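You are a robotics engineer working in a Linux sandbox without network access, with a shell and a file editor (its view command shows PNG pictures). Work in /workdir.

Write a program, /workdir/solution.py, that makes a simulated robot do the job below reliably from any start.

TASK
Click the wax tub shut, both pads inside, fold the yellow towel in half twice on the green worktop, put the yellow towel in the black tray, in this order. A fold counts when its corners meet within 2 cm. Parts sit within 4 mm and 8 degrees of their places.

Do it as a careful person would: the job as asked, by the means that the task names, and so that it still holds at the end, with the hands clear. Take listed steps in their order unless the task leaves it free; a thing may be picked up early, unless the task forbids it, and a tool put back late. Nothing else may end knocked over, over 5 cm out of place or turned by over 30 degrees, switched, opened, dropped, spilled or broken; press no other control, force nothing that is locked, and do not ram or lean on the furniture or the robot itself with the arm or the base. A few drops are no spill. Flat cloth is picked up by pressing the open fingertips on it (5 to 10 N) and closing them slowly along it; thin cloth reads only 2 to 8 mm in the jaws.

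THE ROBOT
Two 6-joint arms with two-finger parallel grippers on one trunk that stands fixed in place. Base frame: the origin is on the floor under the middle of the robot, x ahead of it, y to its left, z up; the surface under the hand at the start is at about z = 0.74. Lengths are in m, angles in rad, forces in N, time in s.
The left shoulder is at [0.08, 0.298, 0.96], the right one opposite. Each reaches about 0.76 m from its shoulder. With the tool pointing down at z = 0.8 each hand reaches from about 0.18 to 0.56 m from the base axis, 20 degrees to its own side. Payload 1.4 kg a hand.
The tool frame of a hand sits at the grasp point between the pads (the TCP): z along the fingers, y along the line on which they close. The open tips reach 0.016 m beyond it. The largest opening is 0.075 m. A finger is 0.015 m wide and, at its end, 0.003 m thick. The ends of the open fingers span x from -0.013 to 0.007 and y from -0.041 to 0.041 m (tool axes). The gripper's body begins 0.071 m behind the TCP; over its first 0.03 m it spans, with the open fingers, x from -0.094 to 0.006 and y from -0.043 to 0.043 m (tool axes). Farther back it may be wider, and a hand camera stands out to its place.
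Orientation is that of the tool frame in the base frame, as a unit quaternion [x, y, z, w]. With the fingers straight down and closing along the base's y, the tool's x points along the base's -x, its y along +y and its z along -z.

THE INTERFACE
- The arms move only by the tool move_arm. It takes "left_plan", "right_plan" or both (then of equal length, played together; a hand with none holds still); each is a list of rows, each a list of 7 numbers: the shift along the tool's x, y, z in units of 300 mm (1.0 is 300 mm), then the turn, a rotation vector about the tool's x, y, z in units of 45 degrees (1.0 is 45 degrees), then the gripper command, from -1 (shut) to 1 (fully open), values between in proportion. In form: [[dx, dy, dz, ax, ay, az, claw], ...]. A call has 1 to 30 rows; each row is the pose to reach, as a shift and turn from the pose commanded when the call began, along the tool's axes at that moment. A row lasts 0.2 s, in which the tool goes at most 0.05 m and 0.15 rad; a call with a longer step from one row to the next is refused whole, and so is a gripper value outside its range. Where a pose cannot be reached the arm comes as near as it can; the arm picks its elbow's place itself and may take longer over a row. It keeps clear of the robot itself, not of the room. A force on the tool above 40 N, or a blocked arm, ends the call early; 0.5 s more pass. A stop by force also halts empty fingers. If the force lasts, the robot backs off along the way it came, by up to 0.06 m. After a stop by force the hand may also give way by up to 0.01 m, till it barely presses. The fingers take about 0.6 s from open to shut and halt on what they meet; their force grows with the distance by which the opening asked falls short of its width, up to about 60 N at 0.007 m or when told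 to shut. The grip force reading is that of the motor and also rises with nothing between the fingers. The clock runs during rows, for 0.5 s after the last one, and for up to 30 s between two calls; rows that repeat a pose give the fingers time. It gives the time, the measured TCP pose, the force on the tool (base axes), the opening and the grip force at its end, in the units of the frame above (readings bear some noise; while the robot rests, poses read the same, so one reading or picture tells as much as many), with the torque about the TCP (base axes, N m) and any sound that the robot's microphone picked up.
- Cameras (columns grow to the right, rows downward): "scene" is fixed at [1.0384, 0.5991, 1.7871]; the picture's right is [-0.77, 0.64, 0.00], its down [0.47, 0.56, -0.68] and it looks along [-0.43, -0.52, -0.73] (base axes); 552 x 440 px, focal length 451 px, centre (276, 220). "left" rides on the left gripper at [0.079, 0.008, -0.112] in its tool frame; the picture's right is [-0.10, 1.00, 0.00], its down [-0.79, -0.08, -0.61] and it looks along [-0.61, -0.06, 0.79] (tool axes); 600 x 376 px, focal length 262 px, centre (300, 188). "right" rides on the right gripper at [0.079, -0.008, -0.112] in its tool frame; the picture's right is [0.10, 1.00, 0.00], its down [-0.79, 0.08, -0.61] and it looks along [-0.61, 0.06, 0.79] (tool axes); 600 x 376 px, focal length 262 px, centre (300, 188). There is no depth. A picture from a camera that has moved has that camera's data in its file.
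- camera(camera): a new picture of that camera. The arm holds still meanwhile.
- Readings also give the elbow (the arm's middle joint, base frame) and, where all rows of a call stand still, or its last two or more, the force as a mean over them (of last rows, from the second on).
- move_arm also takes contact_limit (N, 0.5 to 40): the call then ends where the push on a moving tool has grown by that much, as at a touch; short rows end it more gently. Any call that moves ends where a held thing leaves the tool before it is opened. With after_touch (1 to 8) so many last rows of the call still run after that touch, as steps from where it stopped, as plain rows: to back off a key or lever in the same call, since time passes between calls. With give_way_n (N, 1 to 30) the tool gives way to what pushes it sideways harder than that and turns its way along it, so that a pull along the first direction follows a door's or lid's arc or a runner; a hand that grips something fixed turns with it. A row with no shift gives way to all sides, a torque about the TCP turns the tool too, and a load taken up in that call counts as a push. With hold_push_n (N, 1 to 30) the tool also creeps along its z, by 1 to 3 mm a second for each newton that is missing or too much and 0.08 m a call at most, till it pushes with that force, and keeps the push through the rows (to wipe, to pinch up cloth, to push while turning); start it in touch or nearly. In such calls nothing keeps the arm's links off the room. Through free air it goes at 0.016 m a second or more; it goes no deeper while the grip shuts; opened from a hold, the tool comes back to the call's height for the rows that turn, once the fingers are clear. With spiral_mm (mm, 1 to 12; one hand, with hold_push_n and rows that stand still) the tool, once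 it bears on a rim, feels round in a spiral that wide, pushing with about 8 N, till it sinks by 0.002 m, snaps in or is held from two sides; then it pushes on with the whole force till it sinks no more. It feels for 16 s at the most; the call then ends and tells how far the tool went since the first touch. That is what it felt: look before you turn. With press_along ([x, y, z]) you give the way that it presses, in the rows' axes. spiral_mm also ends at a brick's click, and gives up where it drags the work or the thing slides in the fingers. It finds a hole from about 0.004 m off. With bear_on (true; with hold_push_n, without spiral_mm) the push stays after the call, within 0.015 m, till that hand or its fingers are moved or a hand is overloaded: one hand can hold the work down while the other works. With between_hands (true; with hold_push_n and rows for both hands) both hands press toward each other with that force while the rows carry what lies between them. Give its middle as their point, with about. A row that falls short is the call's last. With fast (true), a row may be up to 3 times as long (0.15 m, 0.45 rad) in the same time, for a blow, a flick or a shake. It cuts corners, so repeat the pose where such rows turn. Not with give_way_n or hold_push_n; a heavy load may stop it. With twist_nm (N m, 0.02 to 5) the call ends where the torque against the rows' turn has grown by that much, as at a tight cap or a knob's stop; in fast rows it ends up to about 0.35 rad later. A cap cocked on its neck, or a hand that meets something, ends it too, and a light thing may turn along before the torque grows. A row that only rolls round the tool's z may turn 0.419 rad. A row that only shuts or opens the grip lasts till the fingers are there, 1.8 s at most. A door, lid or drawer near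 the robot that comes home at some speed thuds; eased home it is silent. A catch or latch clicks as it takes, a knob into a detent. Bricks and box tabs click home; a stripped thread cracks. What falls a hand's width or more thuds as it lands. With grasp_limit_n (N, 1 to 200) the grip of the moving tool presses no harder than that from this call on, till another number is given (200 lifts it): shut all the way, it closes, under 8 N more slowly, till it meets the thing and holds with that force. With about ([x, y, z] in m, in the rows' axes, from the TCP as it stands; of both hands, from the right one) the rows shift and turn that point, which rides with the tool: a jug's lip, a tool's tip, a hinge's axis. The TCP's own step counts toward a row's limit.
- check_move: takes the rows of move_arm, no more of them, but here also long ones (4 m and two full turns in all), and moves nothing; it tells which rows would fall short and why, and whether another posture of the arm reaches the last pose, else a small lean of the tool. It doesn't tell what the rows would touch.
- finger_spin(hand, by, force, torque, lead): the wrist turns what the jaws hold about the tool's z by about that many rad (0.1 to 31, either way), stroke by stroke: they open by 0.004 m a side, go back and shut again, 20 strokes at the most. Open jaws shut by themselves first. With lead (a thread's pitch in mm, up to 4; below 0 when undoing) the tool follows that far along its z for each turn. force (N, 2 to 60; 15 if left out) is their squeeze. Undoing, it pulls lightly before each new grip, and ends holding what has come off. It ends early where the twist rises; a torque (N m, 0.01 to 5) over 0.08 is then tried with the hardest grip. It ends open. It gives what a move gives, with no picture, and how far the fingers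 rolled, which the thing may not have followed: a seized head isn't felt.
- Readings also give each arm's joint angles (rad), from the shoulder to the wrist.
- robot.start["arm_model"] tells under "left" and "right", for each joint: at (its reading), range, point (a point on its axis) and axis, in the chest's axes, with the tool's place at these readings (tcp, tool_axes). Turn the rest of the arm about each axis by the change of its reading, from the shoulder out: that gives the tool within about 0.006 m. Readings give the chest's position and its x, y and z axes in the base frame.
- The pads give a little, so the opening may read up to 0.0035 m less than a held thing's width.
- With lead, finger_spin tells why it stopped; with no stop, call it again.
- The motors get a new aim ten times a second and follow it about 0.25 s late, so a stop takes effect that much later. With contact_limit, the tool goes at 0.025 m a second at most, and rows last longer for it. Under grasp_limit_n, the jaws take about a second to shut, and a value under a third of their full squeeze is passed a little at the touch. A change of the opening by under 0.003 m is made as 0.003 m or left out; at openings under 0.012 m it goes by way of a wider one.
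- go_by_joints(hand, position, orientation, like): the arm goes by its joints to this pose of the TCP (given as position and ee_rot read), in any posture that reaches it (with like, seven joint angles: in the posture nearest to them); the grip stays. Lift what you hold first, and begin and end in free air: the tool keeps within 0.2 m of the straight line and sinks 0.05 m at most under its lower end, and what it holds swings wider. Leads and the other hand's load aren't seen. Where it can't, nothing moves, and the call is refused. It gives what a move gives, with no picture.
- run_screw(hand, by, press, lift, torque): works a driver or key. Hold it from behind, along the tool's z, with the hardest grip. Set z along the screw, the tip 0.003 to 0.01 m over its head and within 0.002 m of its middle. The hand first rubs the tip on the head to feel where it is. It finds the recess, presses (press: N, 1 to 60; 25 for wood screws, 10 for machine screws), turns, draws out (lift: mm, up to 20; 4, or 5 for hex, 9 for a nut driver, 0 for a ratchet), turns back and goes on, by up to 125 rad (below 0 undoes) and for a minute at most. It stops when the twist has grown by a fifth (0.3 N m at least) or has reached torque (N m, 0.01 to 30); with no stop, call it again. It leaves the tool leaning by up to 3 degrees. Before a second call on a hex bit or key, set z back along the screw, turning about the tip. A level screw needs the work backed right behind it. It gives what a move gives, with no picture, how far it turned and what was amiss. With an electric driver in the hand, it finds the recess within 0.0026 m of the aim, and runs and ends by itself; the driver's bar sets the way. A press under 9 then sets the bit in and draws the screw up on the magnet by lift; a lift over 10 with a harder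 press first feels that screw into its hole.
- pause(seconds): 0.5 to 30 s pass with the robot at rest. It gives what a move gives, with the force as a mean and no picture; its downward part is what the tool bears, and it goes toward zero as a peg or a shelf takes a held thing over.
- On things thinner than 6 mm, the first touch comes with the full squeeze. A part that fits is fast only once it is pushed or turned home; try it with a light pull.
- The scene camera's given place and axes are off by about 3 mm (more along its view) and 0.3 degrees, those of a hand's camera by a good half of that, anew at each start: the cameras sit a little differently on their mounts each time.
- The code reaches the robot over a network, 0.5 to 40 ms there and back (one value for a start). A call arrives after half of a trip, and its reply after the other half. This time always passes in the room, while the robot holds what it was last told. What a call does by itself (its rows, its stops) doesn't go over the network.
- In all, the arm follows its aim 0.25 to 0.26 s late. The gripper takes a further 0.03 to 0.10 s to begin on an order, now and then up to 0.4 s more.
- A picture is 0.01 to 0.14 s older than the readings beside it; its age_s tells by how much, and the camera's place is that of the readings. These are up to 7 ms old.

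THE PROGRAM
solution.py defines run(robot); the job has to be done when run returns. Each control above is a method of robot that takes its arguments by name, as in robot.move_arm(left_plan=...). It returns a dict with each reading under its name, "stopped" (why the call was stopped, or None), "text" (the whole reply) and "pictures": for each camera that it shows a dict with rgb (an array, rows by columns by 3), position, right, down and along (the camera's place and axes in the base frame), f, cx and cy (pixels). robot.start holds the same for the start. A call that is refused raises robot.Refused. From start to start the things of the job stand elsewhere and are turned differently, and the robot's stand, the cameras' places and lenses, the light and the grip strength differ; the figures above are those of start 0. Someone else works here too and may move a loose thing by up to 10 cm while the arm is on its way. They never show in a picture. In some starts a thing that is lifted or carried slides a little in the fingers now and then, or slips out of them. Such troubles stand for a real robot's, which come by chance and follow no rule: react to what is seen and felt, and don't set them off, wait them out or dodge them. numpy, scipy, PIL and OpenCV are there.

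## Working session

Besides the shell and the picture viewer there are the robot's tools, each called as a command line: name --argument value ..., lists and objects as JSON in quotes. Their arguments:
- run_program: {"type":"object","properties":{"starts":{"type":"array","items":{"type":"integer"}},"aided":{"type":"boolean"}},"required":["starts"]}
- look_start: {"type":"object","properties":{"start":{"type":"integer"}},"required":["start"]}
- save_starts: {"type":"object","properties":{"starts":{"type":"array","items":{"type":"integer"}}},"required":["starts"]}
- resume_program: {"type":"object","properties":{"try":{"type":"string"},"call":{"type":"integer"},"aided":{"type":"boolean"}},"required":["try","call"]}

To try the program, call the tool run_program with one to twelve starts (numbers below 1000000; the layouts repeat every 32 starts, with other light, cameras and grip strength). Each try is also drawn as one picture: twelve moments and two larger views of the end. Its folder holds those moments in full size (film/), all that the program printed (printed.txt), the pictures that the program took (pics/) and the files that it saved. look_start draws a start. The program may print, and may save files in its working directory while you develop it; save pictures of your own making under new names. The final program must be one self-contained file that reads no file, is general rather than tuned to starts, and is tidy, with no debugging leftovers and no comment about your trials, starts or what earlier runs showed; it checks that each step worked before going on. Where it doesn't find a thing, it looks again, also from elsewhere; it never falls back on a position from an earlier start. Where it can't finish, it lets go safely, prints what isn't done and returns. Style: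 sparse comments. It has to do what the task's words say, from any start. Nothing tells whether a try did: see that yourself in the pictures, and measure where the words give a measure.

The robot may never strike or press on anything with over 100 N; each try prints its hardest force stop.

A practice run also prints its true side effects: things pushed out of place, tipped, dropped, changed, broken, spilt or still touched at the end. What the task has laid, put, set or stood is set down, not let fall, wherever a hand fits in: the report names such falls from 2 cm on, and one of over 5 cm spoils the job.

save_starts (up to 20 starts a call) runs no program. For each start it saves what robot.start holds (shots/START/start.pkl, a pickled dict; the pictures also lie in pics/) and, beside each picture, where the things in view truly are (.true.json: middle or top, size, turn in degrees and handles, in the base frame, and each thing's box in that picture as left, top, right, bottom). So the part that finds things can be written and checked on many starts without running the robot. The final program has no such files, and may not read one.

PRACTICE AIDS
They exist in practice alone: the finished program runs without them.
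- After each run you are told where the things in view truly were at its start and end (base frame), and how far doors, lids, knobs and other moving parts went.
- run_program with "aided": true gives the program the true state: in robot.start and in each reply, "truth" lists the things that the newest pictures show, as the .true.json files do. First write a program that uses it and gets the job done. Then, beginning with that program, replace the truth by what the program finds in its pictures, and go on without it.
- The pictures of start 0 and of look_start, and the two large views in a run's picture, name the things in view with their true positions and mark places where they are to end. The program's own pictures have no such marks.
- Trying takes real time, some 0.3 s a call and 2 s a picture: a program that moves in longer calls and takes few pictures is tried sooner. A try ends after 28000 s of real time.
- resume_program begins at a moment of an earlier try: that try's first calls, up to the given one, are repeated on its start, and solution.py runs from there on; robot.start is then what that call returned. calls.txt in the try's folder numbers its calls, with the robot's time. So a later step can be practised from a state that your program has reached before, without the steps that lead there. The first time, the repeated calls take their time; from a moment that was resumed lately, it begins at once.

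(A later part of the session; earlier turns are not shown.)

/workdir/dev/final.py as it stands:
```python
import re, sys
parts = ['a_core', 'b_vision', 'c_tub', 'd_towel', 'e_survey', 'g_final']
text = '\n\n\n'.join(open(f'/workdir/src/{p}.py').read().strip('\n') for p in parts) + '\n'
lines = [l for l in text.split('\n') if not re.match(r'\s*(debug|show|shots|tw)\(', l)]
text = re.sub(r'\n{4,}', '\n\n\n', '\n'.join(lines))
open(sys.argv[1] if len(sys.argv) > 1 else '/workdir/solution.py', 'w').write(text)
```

run_program --starts '[677,681,682]' --aided true

```text
start 677: the program ran to its end; ended at 193 s after 198 calls; force stops 0; side effects: none; picture: runs/182_start677/film.png
truly, at the start (base frame, m): wax tub middle [0.343, 0.304, 0.772], turned -173.0 degrees; wax pad middle [0.528, 0.32, 0.748], turned 60.0 degrees; wax pad middle [0.434, 0.446, 0.748], turned -103.0 degrees; tub lid middle [0.209, 0.316, 0.747], turned -86.0 degrees; yellow towel middle [0.45, 0.013, 0.744], its own corners [[0.25, 0.155, 0.744], [0.299, -0.185, 0.743], [0.652, -0.137, 0.745], [0.599, 0.214, 0.744]], 98% lying open; green worktop top [0.502, 0.0, 0.74], turned -90.0 degrees; black tray top [0.36, -0.35, 0.744], turned -90.0 degrees; black tray middle [0.36, -0.35, 0.76], turned -90.0 degrees
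truly, at the end (base frame, m): wax tub middle [0.343, 0.305, 0.772], turned -173.0 degrees; tub lid middle [0.343, 0.305, 0.799], turned -112.0 degrees; yellow towel middle [0.45, 0.013, 0.744], its own corners [[0.25, 0.155, 0.744], [0.299, -0.185, 0.743], [0.652, -0.137, 0.745], [0.599, 0.214, 0.744]], 98% lying open; green worktop top [0.502, 0.0, 0.74], turned -90.0 degrees; black tray top [0.36, -0.35, 0.744], turned -90.0 degrees; black tray middle [0.36, -0.35, 0.76], turned -90.0 degrees
tub done

start 681: the program ran to its end; ended at 173 s after 191 calls; force stops 0; side effects: none; picture: runs/182_start681/film.png
truly, at the start (base frame, m): wax tub middle [0.337, 0.311, 0.772], turned 58.0 degrees; wax pad middle [0.194, 0.422, 0.748], turned -1.0 degrees; wax pad middle [0.479, 0.297, 0.748], turned -117.0 degrees; tub lid middle [0.306, 0.437, 0.747], turned -92.0 degrees; yellow towel middle [0.501, 0.014, 0.744], its own corners [[0.3, 0.155, 0.744], [0.351, -0.185, 0.743], [0.704, -0.135, 0.745], [0.649, 0.216, 0.744]], 97% lying open; green worktop top [0.502, 0.0, 0.74], turned -90.0 degrees; black tray top [0.36, -0.35, 0.744], turned -90.0 degrees; black tray middle [0.36, -0.35, 0.76], turned -90.0 degrees
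truly, at the end (base frame, m): wax tub middle [0.337, 0.311, 0.772], turned 58.0 degrees; tub lid middle [0.337, 0.311, 0.799], turned -121.0 degrees; yellow towel middle [0.501, 0.014, 0.744], its own corners [[0.3, 0.155, 0.744], [0.351, -0.185, 0.743], [0.704, -0.135, 0.745], [0.649, 0.216, 0.744]], 97% lying open; green worktop top [0.502, 0.0, 0.74], turned -90.0 degrees; black tray top [0.36, -0.35, 0.744], turned -90.0 degrees; black tray middle [0.36, -0.35, 0.76], turned -90.0 degrees
tub done

start 682: the program ran to its end; ended at 176 s after 196 calls; force stops 0; side effects: none; picture: runs/182_start682/film.png
truly, at the start (base frame, m): wax tub middle [0.26, 0.135, 0.772], turned 89.0 degrees; wax pad middle [0.366, 0.168, 0.748], turned 50.0 degrees; wax pad middle [0.507, 0.201, 0.748], turned -69.0 degrees; tub lid middle [0.209, 0.361, 0.747], turned -91.0 degrees; yellow towel middle [0.499, -0.065, 0.744], its own corners [[0.315, 0.097, 0.744], [0.327, -0.246, 0.743], [0.684, -0.236, 0.745], [0.669, 0.119, 0.744]], 98% lying open; green worktop top [0.502, -0.1, 0.74], turned -90.0 degrees; black tray top [0.36, -0.45, 0.744], turned -90.0 degrees
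truly, at the end (base frame, m): wax tub middle [0.26, 0.135, 0.772], turned 89.0 degrees; tub lid middle [0.26, 0.135, 0.799], turned -93.0 degrees; yellow towel middle [0.499, -0.065, 0.744], its own corners [[0.315, 0.097, 0.744], [0.327, -0.246, 0.743], [0.684, -0.236, 0.745], [0.669, 0.119, 0.744]], 98% lying open; green worktop top [0.502, -0.1, 0.74], turned -90.0 degrees; black tray top [0.36, -0.45, 0.744], turned -90.0 degrees; black tray middle [0.36, -0.45, 0.76], turned -90.0 degrees
tub done
```

```bash
cd /workdir && for d in runs/181_* runs/182_*; do echo $d; grep -E "room|gripped|carried|lowered|AGAIN|STOP|GAP after lid|pick (lid|pad)|floor|Error" $d/debug.txt | cut -c1-140 | head -40; done
```

```text
runs/181_start1189
 191.0 room [291.6 282.2 738. ] [375. 325. 736.] TRUE [294. 280. 740.] tilt 0 0.0
 201.2 gripped | l tip [287.2 282.8 766.3] F [-0.9 -0.8 -0. ] w 56.9 g 16
 202.5    TOWEL gripped [[250, 155, 744], [299, -185, 743], [652, -137, 745], [599, 214, 744]] 0.757 0.98
 205.5 carried | l tip [374.2 324.2 777.7] F [-3.5  0.2  1. ] w 56.9 g 18
 206.8    TOWEL carried [[250, 155, 744], [299, -185, 743], [652, -137, 745], [599, 214, 744]] 0.757 0.98
 208.2 lowered | l tip [370.  323.9 765.6] F [1.8 0.7 5.2] w 56.9 g 18
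 209.5    TOWEL lowered [[250, 155, 744], [299, -185, 743], [652, -137, 745], [599, 214, 744]] 0.757 0.98
 212.5 AGAIN the tub bars the way to the lid
 222.0 pick lid [203.  319.3 738.5] [202.6 318.5 739.8] 0.95 TRUE [209. 316. 740.] tilt 0 tilt -0.2617993877991494
 224.9 pick lid [202.6 318.5 739.8] [202.6 319.  740. ] 0.94 TRUE [209. 316. 740.] tilt 0 tilt -0.2617993877991494
 226.9 floor 6.8 | l tip [196. 318. 748.] F [ 1.2 -1.1 10.5] w 74.9 g 0
 235.5 AGAIN the lid needs another grip
 252.4 pick lid [425.2 396.8 736.6] [425.6 396.6 737.2] 0.96 TRUE [425. 396. 740.] tilt 0 tilt 0.0
 254.9 pick lid [425.6 396.6 737.2] [425.3 396.2 737.5] 0.99 TRUE [425. 396. 740.] tilt 0 tilt 0.0
 256.9 floor 5.4 | l tip [421.8 396.1 742.9] F [ 0.1 -0.2  7.6] w 74.5 g 0
 284.5 GAP after lid est [-4.5 -0.2 -0.1] true [ 0.   1.  -1.5] tilt 3/0 arc [-0.54 -0.01] hand tilt 0.00 F [-3.  0. -0.]
runs/182_start677
  26.4 pick pad [434.5 448.  740.3] [434.9 448.4 739.2] 0.94 TRUE [434. 446. 740.] tilt 0 tilt 0.0
  29.1 pick pad [434.9 448.4 739.2] [435.4 448.3 739. ] 0.96 TRUE [434. 446. 740.] tilt 0 tilt 0.0
  30.9 floor 6.0 | l tip [431.1 447.8 745. ] F [-2.6 -2.1  7.4] w 74.7 g 0
  69.3 pick pad [525.9 320.8 740.8] [525.9 320.8 740.8] 0.0 TRUE [467. 263. 740.] tilt 0 tilt 0.0
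  69.3 AGAIN the pad has moved
  82.5 pick pad [464.6 264.1 739.9] [465.  263.5 739.1] 0.96 TRUE [467. 263. 740.] tilt 0 tilt 0.0
  85.2 pick pad [465.  263.5 739.1] [465.2 263.3 738.9] 0.95 TRUE [467. 263. 740.] tilt 0 tilt 0.0
  87.0 floor 6.0 | l tip [460.4 265.  744.9] F [0.7 0.6 8.6] w 74.5 g 0
 127.8 pick lid [203.8 323.6 741.6] [203.1 322.8 741.8] 0.99 TRUE [209. 316. 740.] tilt 0 tilt -0.6108652381980153
 130.7 pick lid [203.1 322.8 741.8] [203.1 322.7 741.7] 0.99 TRUE [209. 316. 740.] tilt 0 tilt -0.6108652381980153
 132.7 floor 8.5 | l tip [202.6 322.1 753.1] F [ 0.6 -5.9 11.9] w 74.7 g 0
 140.9 AGAIN the lid needs another grip
 159.4 pick lid [426.  322.  737.7] [426.3 321.9 737.9] 0.97 TRUE [427. 320. 740.] tilt 0 tilt 0.0
 162.1 pick lid [426.3 321.9 737.9] [426.5 321.5 737.9] 0.99 TRUE [427. 320. 740.] tilt 0 tilt 0.0
 164.0 floor 6.9 | l tip [420.9 322.2 744.8] F [-0.7 -0.6  9.2] w 75.0 g 0
 183.1 GAP after lid est [-0.4  0.   1. ] true [ 1.   1.  -0.5] tilt 1/0 arc [-0.59  0.02] hand tilt 0.00 F [-1. -0.  4.]
runs/182_start681
  26.4 pick pad [471.5 299.4 742.2] [471.7 299.5 741.1] 0.98 TRUE [479. 297. 740.] tilt 0 tilt 0.0
  29.1 pick pad [471.7 299.5 741.1] [471.8 299.6 741.2] 1.0 TRUE [479. 297. 740.] tilt 0 tilt 0.0
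  31.1 floor 1.3 | l tip [468.1 300.3 742.4] F [ 2.9 -1.   8.2] w 74.9 g 0
  68.6 pick pad [185.  423.8 751.7] [185.1 423.5 750.8] 0.99 TRUE [194. 422. 740.] tilt 0 tilt -0.5235987755982988
  71.4 pick pad [185.1 423.5 750.8] [185.4 423.4 750.3] 0.98 TRUE [194. 422. 740.] tilt 0 tilt -0.5235987755982988
  73.5 floor 0.1 | l tip [184.3 423.  752.9] F [ 0.1 -0.4  5.6] w 74.9 g 0
  83.3 AGAIN the pad needs another grip
 102.2 pick pad [421.8 329.6 743. ] [422.4 329.1 742. ] 0.98 TRUE [430. 326. 740.] tilt 0 tilt 0.0
 104.9 pick pad [422.4 329.1 742. ] [422.3 329.  741.7] 1.0 TRUE [430. 326. 740.] tilt 0 tilt 0.0
 106.8 floor 1.0 | l tip [419.4 329.7 742.7] F [-2.6 -0.4  6.8] w 74.9 g 0
 140.7 pick lid [299.6 439.7 742.4] [299.2 440.2 742.8] 0.95 TRUE [306. 437. 740.] tilt 0 tilt 0.0
 143.4 pick lid [299.2 440.2 742.8] [299.  440.7 743.3] 0.95 TRUE [306. 437. 740.] tilt 0 tilt 0.0
 145.5 floor 1.9 | l tip [296.5 438.4 745.2] F [-0.5 -1.2  6.6] w 74.8 g 0
 162.6 GAP after lid est [-1.4  0.1 -1.8] true [-1.   0.  -3.5] tilt 1/0 arc [-0.68 -0.  ] hand tilt 0.00 F [-1. -1.  1.]
runs/182_start682
  25.1 pick pad [365.6 169.7 739.7] [366.3 169.7 738. ] 0.98 TRUE [366. 168. 740.] tilt 0 tilt 0.0
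  27.8 pick pad [366.3 169.7 738. ] [366.4 169.5 737.8] 0.96 TRUE [366. 168. 740.] tilt 0 tilt 0.0
  29.9 floor 2.6 | l tip [363.6 171.2 740.4] F [-0.5  0.1  8.1] w 74.2 g 0
  67.3 pick pad [507.4 201.3 738.9] [507.8 200.8 737.5] 0.95 TRUE [507. 201. 740.] tilt 0 tilt 0.0
  69.9 pick pad [507.8 200.8 737.5] [507.7 200.7 737. ] 0.99 TRUE [507. 201. 740.] tilt 0 tilt 0.0
  71.7 floor 2.8 | l tip [504.9 202.9 739.8] F [-0.5 -0.4  5.5] w 74.9 g 0
 108.7 pick lid [205.3 367.  739.8] [205.4 366.8 739.3] 0.99 TRUE [209. 361. 740.] tilt 0 tilt -0.6108652381980153
 111.3 pick lid [205.4 366.8 739.3] [205.2 366.6 738.7] 0.99 TRUE [209. 361. 740.] tilt 0 tilt -0.6108652381980153
 113.3 floor 6.0 | l tip [205.3 366.1 747.6] F [2.2 0.3 8.8] w 74.9 g 0
 122.5 AGAIN the lid needs another grip
 141.7 pick lid [380.2 323.6 736.4] [380.2 323.7 736.3] 0.97 TRUE [379. 320. 740.] tilt 0 tilt 0.0
 144.3 pick lid [380.2 323.7 736.3] [380.3 323.8 736.7] 0.99 TRUE [379. 320. 740.] tilt 0 tilt 0.0
 146.1 floor 2.8 | l tip [376.7 323.5 739.4] F [-1.  -0.4  8.1] w 74.9 g 0
 166.1 GAP after lid est [-0.8  0.2 -1.3] true [ 0.   0.  -2.5] tilt 1/0 arc [-0.66  0.02] hand tilt 0.00 F [-1.  1.  2.]
```

```bash
cd /workdir && echo "{'all': dict()}" > dev/variants.txt && python3 dev/final.py; grep -nE "debug|P\.get|truth|true_foot|show\(|shots\(|open\(|tw\(" solution.py; python3 -m py_compile solution.py; awk 'length>140' solution.py; cp solution.py dev/final_v16.py; rm -rf dev/src_v16; cp -r src dev/src_v16; diff dev/final_v15.py solution.py
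```

```text
24c24
< SQUEEZE = {"pad": 25, "lid": 45}
---
> SQUEEZE = {"pad": 25, "lid": 45, "tub": 20}
795c795
<     TILTS = np.radians([0, 5, -5, 10, -10, 15, -15, 20, -20, 25, -25, 30, 35, 40, 45, 48])
---
>     TILTS = np.radians([0, 5, -5, 10, -10, 15, -15, 20, -20, 25, -25, 30, -30, 35, -35, 40, 45, 48])
972a973,993
>     def make_room(self, foot):
>         """Carries the tub, just above the worktop, to where it no longer bars the way to a thing."""
>         rig, arm = self.rig, self.arm
>         tub, R, _ = self.hover("tub", self.nearest("tub", foot), self.TILTS)
>         for place, turned in self.bare_places():
>             path = np.linspace(tub, place, 12)
>             if norm(place - foot) > 0.14 and all(norm(p - other) > 0.065 for p in path for _, other in self.others(tub)):
>                 break
>         else:
>             raise Again("there is no free place for the tub")
>         rig.move({arm: [(tub + UP * 0.085, R)]}, step=0.012)
>         rig.settle({arm: tub + UP * 0.085}, across=0.002, height=0.005)
>         if not rig.move({arm: [(tub + UP * 0.026, R)]}, step=0.005, contact_limit=15):
>             rig.grip([arm], 0.0, grasp_limit_n=SQUEEZE["tub"])
>             if abs(arm.width - 2 * SHAPES["tub"][0][0]) < 0.007:
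>                 z = arm.p[2]
>                 rig.move({arm: [(at(arm.p, z + 0.012), arm.R), (at(place, z + 0.012), turned)]}, step=0.012)
>                 rig.move({arm: [(at(place, z - 0.002), turned)]}, step=0.005)
>                 self.things = self.others(tub) + [("tub", place)]
>         self.let_go()
> 
983a1005,1007
>         if norm(foot[:2] - mouth[:2]) < 0.14 and not self.posture(foot, self.TILTS):
>             self.make_room(foot)
>             raise Again(f"the tub bars the way to the {kind}")
```

run_program --starts '[1191,1192,1193,1194,1195,1196,1197,1198,1199,1200,1201,1221]'

```text
start 1191: the program ran to its end; ended at 316 s after 296 calls; force stops 0; side effects: none; picture: runs/183_start1191/film.png
truly, at the start (base frame, m): wax tub middle [0.348, 0.074, 0.772], turned -9.0 degrees; wax pad middle [0.602, 0.16, 0.748], turned -11.0 degrees; wax pad middle [0.492, 0.323, 0.748], turned -154.0 degrees; tub lid middle [0.326, 0.177, 0.747], turned -41.0 degrees; yellow towel middle [0.472, -0.128, 0.744], its own corners [[0.272, 0.014, 0.744], [0.32, -0.326, 0.743], [0.674, -0.278, 0.745], [0.621, 0.073, 0.744]], 98% lying open; green worktop top [0.602, -0.15, 0.74], turned -90.0 degrees; black tray top [0.46, -0.5, 0.744], turned -90.0 degrees
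truly, at the end (base frame, m): wax tub middle [0.349, 0.074, 0.772], turned -9.0 degrees; tub lid middle [0.349, 0.074, 0.799], turned -94.0 degrees; yellow towel middle [0.463, -0.507, 0.756], its own corners [[0.543, -0.418, 0.752], [0.536, -0.403, 0.752], [0.54, -0.416, 0.764], [0.541, -0.419, 0.747]], 27% lying open; green worktop top [0.602, -0.15, 0.74], turned -90.0 degrees; black tray top [0.46, -0.5, 0.744], turned -90.0 degrees; black tray middle [0.46, -0.5, 0.76], turned -90.0 degrees; red tray middle [0.36, 0.76, 0.753], turned -90.0 degrees

start 1192: the program ran to its end; ended at 280 s after 239 calls; force stops 0; side effects: none; picture: runs/183_start1192/film.png
truly, at the start (base frame, m): wax tub middle [0.557, 0.339, 0.772], turned 72.0 degrees; wax pad middle [0.404, 0.113, 0.748], turned 67.0 degrees; wax pad middle [0.491, 0.164, 0.748], turned -9.0 degrees; tub lid middle [0.35, 0.249, 0.747], turned 66.0 degrees; yellow towel middle [0.513, -0.146, 0.744], its own corners [[0.32, 0.005, 0.744], [0.352, -0.336, 0.743], [0.708, -0.306, 0.745], [0.672, 0.048, 0.744]], 97% lying open; green worktop top [0.602, -0.15, 0.74], turned -90.0 degrees; black tray top [0.46, -0.5, 0.744], turned -90.0 degrees; red tray middle [0.36, 0.76, 0.753], turned -90.0 degrees
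truly, at the end (base frame, m): wax tub middle [0.551, 0.338, 0.772], turned 71.0 degrees; tub lid middle [0.551, 0.338, 0.799], turned -19.0 degrees; yellow towel middle [0.47, -0.514, 0.756], its own corners [[0.547, -0.426, 0.752], [0.542, -0.409, 0.754], [0.547, -0.421, 0.763], [0.547, -0.424, 0.747]], 26% lying open; green worktop top [0.602, -0.15, 0.74], turned -90.0 degrees; black tray top [0.46, -0.5, 0.744], turned -90.0 degrees; black tray middle [0.46, -0.5, 0.76], turned -90.0 degrees

start 1193: the program ran to its end; ended at 291 s after 277 calls; force stops 0; side effects: none; picture: runs/183_start1193/film.png
truly, at the start (base frame, m): wax tub middle [0.337, 0.311, 0.772], turned 58.0 degrees; wax pad middle [0.194, 0.422, 0.748], turned -1.0 degrees; wax pad middle [0.479, 0.297, 0.748], turned -117.0 degrees; tub lid middle [0.306, 0.437, 0.747], turned -92.0 degrees; yellow towel middle [0.501, 0.014, 0.744], its own corners [[0.3, 0.155, 0.744], [0.351, -0.185, 0.743], [0.704, -0.135, 0.745], [0.649, 0.216, 0.744]], 97% lying open; green worktop top [0.502, 0.0, 0.74], turned -90.0 degrees; black tray top [0.36, -0.35, 0.744], turned -90.0 degrees; black tray middle [0.36, -0.35, 0.76], turned -90.0 degrees
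truly, at the end (base frame, m): wax tub middle [0.336, 0.311, 0.772], turned 58.0 degrees; tub lid middle [0.336, 0.311, 0.799], turned -119.0 degrees; yellow towel middle [0.36, -0.358, 0.756], its own corners [[0.439, -0.264, 0.752], [0.436, -0.26, 0.757], [0.443, -0.274, 0.764], [0.436, -0.264, 0.747]], 26% lying open; green worktop top [0.502, 0.0, 0.74], turned -90.0 degrees; black tray top [0.36, -0.35, 0.744], turned -90.0 degrees; black tray middle [0.36, -0.35, 0.76], turned -90.0 degrees

start 1194: the program ran to its end; ended at 288 s after 286 calls; force stops 0; side effects: none; picture: runs/183_start1194/film.png
truly, at the start (base frame, m): wax tub middle [0.26, 0.135, 0.772], turned 89.0 degrees; wax pad middle [0.366, 0.168, 0.748], turned 50.0 degrees; wax pad middle [0.507, 0.201, 0.748], turned -69.0 degrees; tub lid middle [0.209, 0.361, 0.747], turned -91.0 degrees; yellow towel middle [0.499, -0.065, 0.744], its own corners [[0.315, 0.097, 0.744], [0.327, -0.246, 0.743], [0.684, -0.236, 0.745], [0.669, 0.119, 0.744]], 98% lying open; green worktop top [0.502, -0.1, 0.74], turned -90.0 degrees; black tray top [0.36, -0.45, 0.744], turned -90.0 degrees; black tray middle [0.36, -0.45, 0.76], turned -90.0 degrees
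truly, at the end (base frame, m): wax tub middle [0.259, 0.134, 0.772], turned 89.0 degrees; tub lid middle [0.259, 0.134, 0.799], turned -155.0 degrees; yellow towel middle [0.361, -0.453, 0.756], its own corners [[0.434, -0.355, 0.753], [0.426, -0.348, 0.756], [0.434, -0.364, 0.764], [0.433, -0.356, 0.747]], 26% lying open; green worktop top [0.502, -0.1, 0.74], turned -90.0 degrees; black tray top [0.36, -0.45, 0.744], turned -90.0 degrees; black tray middle [0.36, -0.45, 0.76], turned -90.0 degrees

start 1195: the program ran to its end; ended at 266 s after 261 calls; force stops 0; side effects: none; picture: runs/183_start1195/film.png
truly, at the start (base frame, m): wax tub middle [0.314, 0.168, 0.772], turned -32.0 degrees; wax pad middle [0.527, 0.285, 0.748], turned -125.0 degrees; wax pad middle [0.435, 0.248, 0.748], turned 85.0 degrees; tub lid middle [0.469, 0.447, 0.747], turned 31.0 degrees; yellow towel middle [0.502, -0.023, 0.744], its own corners [[0.306, 0.124, 0.744], [0.345, -0.217, 0.743], [0.7, -0.179, 0.745], [0.656, 0.174, 0.744]], 98% lying open; green worktop top [0.552, -0.05, 0.74], turned -90.0 degrees; black tray top [0.41, -0.4, 0.744], turned -90.0 degrees; red tray middle [0.31, 0.86, 0.753], turned -90.0 degrees; black tray middle [0.41, -0.4, 0.76], turned -90.0 degrees
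truly, at the end (base frame, m): wax tub middle [0.315, 0.168, 0.772], turned -32.0 degrees; tub lid middle [0.315, 0.168, 0.799], turned -17.0 degrees; yellow towel middle [0.412, -0.401, 0.756], its own corners [[0.484, -0.305, 0.752], [0.485, -0.299, 0.758], [0.487, -0.311, 0.764], [0.488, -0.305, 0.747]], 26% lying open; green worktop top [0.552, -0.05, 0.74], turned -90.0 degrees; black tray top [0.41, -0.4, 0.744], turned -90.0 degrees; black tray middle [0.41, -0.4, 0.76], turned -90.0 degrees

start 1196: the program ran to its end; ended at 316 s after 297 calls; force stops 0; side effects: none; picture: runs/183_start1196/film.png
truly, at the start (base frame, m): wax tub middle [0.291, 0.423, 0.772], turned 179.0 degrees; wax pad middle [0.339, 0.567, 0.748], turned 116.0 degrees; wax pad middle [0.33, 0.327, 0.748], turned -132.0 degrees; tub lid middle [0.546, 0.355, 0.747], turned 164.0 degrees; yellow towel middle [0.479, 0.054, 0.744], its own corners [[0.289, 0.209, 0.744], [0.315, -0.134, 0.743], [0.671, -0.109, 0.745], [0.641, 0.245, 0.744]], 98% lying open; green worktop top [0.552, 0.05, 0.74], turned -90.0 degrees; black tray top [0.41, -0.3, 0.744], turned -90.0 degrees; black tray middle [0.41, -0.3, 0.76], turned -90.0 degrees
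truly, at the end (base frame, m): wax tub middle [0.291, 0.423, 0.772], turned 179.0 degrees; tub lid middle [0.291, 0.423, 0.799], turned 85.0 degrees; yellow towel middle [0.411, -0.311, 0.756], its own corners [[0.482, -0.211, 0.752], [0.49, -0.219, 0.757], [0.497, -0.231, 0.764], [0.486, -0.213, 0.747]], 26% lying open; green worktop top [0.552, 0.05, 0.74], turned -90.0 degrees; black tray top [0.41, -0.3, 0.744], turned -90.0 degrees; black tray middle [0.41, -0.3, 0.76], turned -90.0 degrees

start 1197: the program ran to its end; ended at 268 s after 260 calls; force stops 0; side effects: none; picture: runs/183_start1197/film.png
truly, at the start (base frame, m): wax tub middle [0.321, 0.298, 0.772], turned 103.0 degrees; wax pad middle [0.533, 0.477, 0.748], turned 91.0 degrees; wax pad middle [0.515, 0.34, 0.748], turned 45.0 degrees; tub lid middle [0.343, 0.492, 0.747], turned -7.0 degrees; yellow towel middle [0.552, 0.073, 0.744], its own corners [[0.38, 0.248, 0.744], [0.368, -0.095, 0.743], [0.725, -0.111, 0.745], [0.734, 0.245, 0.744]], 98% lying open; green worktop top [0.602, 0.05, 0.74], turned -90.0 degrees; black tray top [0.46, -0.3, 0.744], turned -90.0 degrees; black tray middle [0.46, -0.3, 0.76], turned -90.0 degrees
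truly, at the end (base frame, m): wax tub middle [0.319, 0.299, 0.772], turned 103.0 degrees; tub lid middle [0.319, 0.299, 0.799], turned -42.0 degrees; yellow towel middle [0.46, -0.311, 0.756], its own corners [[0.54, -0.232, 0.752], [0.544, -0.216, 0.749], [0.548, -0.227, 0.763], [0.54, -0.226, 0.747]], 27% lying open; green worktop top [0.602, 0.05, 0.74], turned -90.0 degrees; black tray top [0.46, -0.3, 0.744], turned -90.0 degrees; black tray middle [0.46, -0.3, 0.76], turned -90.0 degrees

start 1198: the program ran to its end; ended at 271 s after 257 calls; force stops 1, the hardest at 40 N; side effects: none; picture: runs/183_start1198/film.png
truly, at the start (base frame, m): wax tub middle [0.494, 0.206, 0.772], turned 133.0 degrees; wax pad middle [0.29, 0.193, 0.748], turned 155.0 degrees; wax pad middle [0.461, 0.355, 0.748], turned -132.0 degrees; tub lid middle [0.321, 0.313, 0.747], turned 43.0 degrees; yellow towel middle [0.458, -0.081, 0.744], its own corners [[0.256, 0.057, 0.744], [0.31, -0.281, 0.743], [0.663, -0.228, 0.745], [0.604, 0.123, 0.744]], 98% lying open; green worktop top [0.552, -0.1, 0.74], turned -90.0 degrees; black tray top [0.41, -0.45, 0.744], turned -90.0 degrees
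truly, at the end (base frame, m): wax tub middle [0.572, 0.247, 0.772], turned 136.0 degrees; tub lid middle [0.572, 0.247, 0.799], turned 34.0 degrees; yellow towel middle [0.414, -0.458, 0.756], its own corners [[0.493, -0.371, 0.752], [0.493, -0.359, 0.757], [0.497, -0.373, 0.764], [0.495, -0.371, 0.747]], 26% lying open; green worktop top [0.552, -0.1, 0.74], turned -90.0 degrees; black tray top [0.41, -0.45, 0.744], turned -90.0 degrees; black tray middle [0.41, -0.45, 0.76], turned -90.0 degrees

start 1199: the program ran to its end; ended at 324 s after 327 calls; force stops 0; side effects: none; picture: runs/183_start1199/film.png
truly, at the start (base frame, m): wax tub middle [0.274, 0.189, 0.772], turned -72.0 degrees; wax pad middle [0.563, 0.268, 0.748], turned 122.0 degrees; wax pad middle [0.241, 0.109, 0.748], turned -9.0 degrees; tub lid middle [0.316, 0.079, 0.747], turned -176.0 degrees; yellow towel middle [0.492, -0.143, 0.744], its own corners [[0.287, -0.008, 0.744], [0.347, -0.346, 0.743], [0.699, -0.286, 0.745], [0.634, 0.064, 0.744]], 98% lying open; green worktop top [0.502, -0.15, 0.74], turned -90.0 degrees; black tray top [0.36, -0.5, 0.744], turned -90.0 degrees
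truly, at the end (base frame, m): wax tub middle [0.275, 0.19, 0.772], turned -72.0 degrees; tub lid middle [0.275, 0.19, 0.799], turned -161.0 degrees; yellow towel middle [0.367, -0.509, 0.756], its own corners [[0.447, -0.417, 0.752], [0.44, -0.406, 0.756], [0.446, -0.422, 0.764], [0.445, -0.417, 0.747]], 26% lying open; green worktop top [0.502, -0.15, 0.74], turned -90.0 degrees; black tray top [0.36, -0.5, 0.744], turned -90.0 degrees; black tray middle [0.36, -0.5, 0.76], turned -90.0 degrees

start 1200: the program ran to its end; ended at 305 s after 293 calls; force stops 0; side effects: none; picture: runs/183_start1200/film.png
truly, at the start (base frame, m): wax tub middle [0.318, 0.327, 0.772], turned 90.0 degrees; wax pad middle [0.619, 0.377, 0.748], turned 49.0 degrees; wax pad middle [0.52, 0.328, 0.748], turned 89.0 degrees; tub lid middle [0.348, 0.503, 0.747], turned -145.0 degrees; yellow towel middle [0.446, 0.048, 0.744], its own corners [[0.258, 0.206, 0.744], [0.278, -0.137, 0.743], [0.635, -0.119, 0.745], [0.611, 0.236, 0.744]], 97% lying open; green worktop top [0.552, 0.0, 0.74], turned -90.0 degrees; black tray top [0.41, -0.35, 0.744], turned -90.0 degrees; black tray middle [0.41, -0.35, 0.76], turned -90.0 degrees; red tray middle [0.31, 0.91, 0.753], turned -90.0 degrees
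truly, at the end (base frame, m): wax tub middle [0.318, 0.327, 0.772], turned 90.0 degrees; tub lid middle [0.318, 0.327, 0.799], turned -175.0 degrees; yellow towel middle [0.412, -0.353, 0.756], its own corners [[0.488, -0.257, 0.753], [0.486, -0.252, 0.758], [0.491, -0.267, 0.764], [0.488, -0.258, 0.747]], 26% lying open; green worktop top [0.552, 0.0, 0.74], turned -90.0 degrees; black tray top [0.41, -0.35, 0.744], turned -90.0 degrees; black tray middle [0.41, -0.35, 0.76], turned -90.0 degrees

start 1201: the program ran to its end; ended at 315 s after 283 calls; force stops 0; side effects: none; picture: runs/183_start1201/film.png
truly, at the start (base frame, m): wax tub middle [0.53, 0.262, 0.772], turned 104.0 degrees; wax pad middle [0.428, 0.327, 0.748], turned 67.0 degrees; wax pad middle [0.315, 0.404, 0.748], turned 23.0 degrees; tub lid middle [0.322, 0.304, 0.747], turned -85.0 degrees; yellow towel middle [0.539, 0.043, 0.744], its own corners [[0.351, 0.201, 0.744], [0.371, -0.142, 0.743], [0.728, -0.124, 0.745], [0.704, 0.231, 0.744]], 98% lying open; green worktop top [0.602, 0.0, 0.74], turned -90.0 degrees; black tray top [0.46, -0.35, 0.744], turned -90.0 degrees; black tray middle [0.46, -0.35, 0.76], turned -90.0 degrees
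truly, at the end (base frame, m): wax tub middle [0.533, 0.261, 0.772], turned 104.0 degrees; tub lid middle [0.533, 0.261, 0.799], turned 18.0 degrees; yellow towel middle [0.456, -0.356, 0.756], its own corners [[0.528, -0.266, 0.752], [0.544, -0.26, 0.747], [0.548, -0.274, 0.758], [0.525, -0.268, 0.747]], 28% lying open; green worktop top [0.602, 0.0, 0.74], turned -90.0 degrees; black tray top [0.46, -0.35, 0.744], turned -90.0 degrees; black tray middle [0.46, -0.35, 0.76], turned -90.0 degrees

start 1221: the program ran to its end; ended at 299 s after 287 calls; force stops 0; side effects: none; picture: runs/183_start1221/film.png
truly, at the start (base frame, m): wax tub middle [0.343, 0.304, 0.772], turned -173.0 degrees; wax pad middle [0.528, 0.32, 0.748], turned 60.0 degrees; wax pad middle [0.434, 0.446, 0.748], turned -103.0 degrees; tub lid middle [0.209, 0.316, 0.747], turned -86.0 degrees; yellow towel middle [0.45, 0.013, 0.744], its own corners [[0.25, 0.155, 0.744], [0.299, -0.185, 0.743], [0.652, -0.137, 0.745], [0.599, 0.214, 0.744]], 98% lying open; green worktop top [0.502, 0.0, 0.74], turned -90.0 degrees; black tray top [0.36, -0.35, 0.744], turned -90.0 degrees; black tray middle [0.36, -0.35, 0.76], turned -90.0 degrees
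truly, at the end (base frame, m): wax tub middle [0.342, 0.305, 0.772], turned -173.0 degrees; tub lid middle [0.342, 0.305, 0.799], turned -93.0 degrees; yellow towel middle [0.364, -0.353, 0.756], its own corners [[0.444, -0.262, 0.752], [0.438, -0.252, 0.752], [0.438, -0.265, 0.765], [0.442, -0.264, 0.747]], 26% lying open; green worktop top [0.502, 0.0, 0.74], turned -90.0 degrees; black tray top [0.36, -0.35, 0.744], turned -90.0 degrees; black tray middle [0.36, -0.35, 0.76], turned -90.0 degrees
```

```bash
cd /workdir && cmp solution.py dev/final_v16.py && wc -l solution.py src/*.py && ls runs | tail -15 && ls runs/183_start1196 runs/183_start1196/pics && cat runs/183_start1196/printed.txt
```

```text
  1508 solution.py
   346 src/a_core.py
   411 src/b_vision.py
   392 src/c_tub.py
   367 src/d_towel.py
    27 src/e_survey.py
    35 src/f_lid.py
    23 src/f_main.py
    33 src/f_near.py
    11 src/f_room.py
    26 src/f_room2.py
    13 src/f_second.py
     8 src/f_skew.py
    10 src/f_stow.py
    34 src/f_stroke.py
    15 src/f_tub.py
    26 src/f_wedge.py
    21 src/f_wedge2.py
    20 src/g_final.py
  3326 total
182_start677
182_start681
182_start682
183_start1191
183_start1192
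183_start1193
183_start1194
183_start1195
183_start1196
183_start1197
183_start1198
183_start1199
183_start1200
183_start1201
183_start1221
runs/183_start1196:
calls.txt
film
film.png
pics
printed.txt
solution.py

runs/183_start1196/pics:
000_left.json
000_left.png
000_right.json
000_right.png
000_scene.json
000_scene.png
001_scene.json
001_scene.png
002_left.json
002_left.png
003_right.json
003_right.png
006_left.json
006_left.png
007_right.json
007_right.png
011_left.json
011_left.png
012_right.json
012_right.png
016_left.json
016_left.png
017_right.json
017_right.png
023_left.json
023_left.png
037_left.json
037_left.png
040_left.json
040_left.png
044_left.json
044_left.png
051_left.json
051_left.png
057_left.json
057_left.png
060_left.json
060_left.png
072_left.json
072_left.png
079_left.json
079_left.png
089_left.json
089_left.png
093_left.json
093_left.png
096_left.json
096_left.png
106_left.json
106_left.png
112_left.json
112_left.png
115_left.json
115_left.png
131_left.json
131_left.png
137_left.json
137_left.png
146_left.json
146_left.png
149_left.json
149_left.png
153_left.json
153_left.png
162_left.json
162_left.png
168_left.json
168_left.png
173_left.json
173_left.png
176_left.json
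176_left.png
189_left.json
189_left.png
199_left.json
199_left.png
201_scene.json
201_scene.png
202_scene.json
202_scene.png
203_scene.json
203_scene.png
206_left.json
206_left.png
207_right.json
207_right.png
210_left.json
210_left.png
211_right.json
211_right.png
225_scene.json
225_scene.png
226_scene.json
226_scene.png
229_left.json
229_left.png
230_right.json
230_right.png
235_left.json
235_left.png
236_right.json
236_right.png
242_scene.json
242_scene.png
243_scene.json
243_scene.png
244_scene.json
244_scene.png
247_right.json
247_right.png
250_right.json
250_right.png
260_scene.json
260_scene.png
261_scene.json
261_scene.png
264_right.json
264_right.png
270_right.json
270_right.png
278_right.json
278_right.png
283_scene.json
283_scene.png
284_scene.json
284_scene.png
287_right.json
287_right.png
290_right.json
290_right.png
303_scene.json
303_scene.png
304_scene.json
304_scene.png
307_right.json
307_right.png
310_right.json
310_right.png
320_scene.json
320_scene.png
322_scene.json
322_scene.png
324_scene.json
324_scene.png
328_scene.json
328_scene.png
329_scene.json
329_scene.png
```

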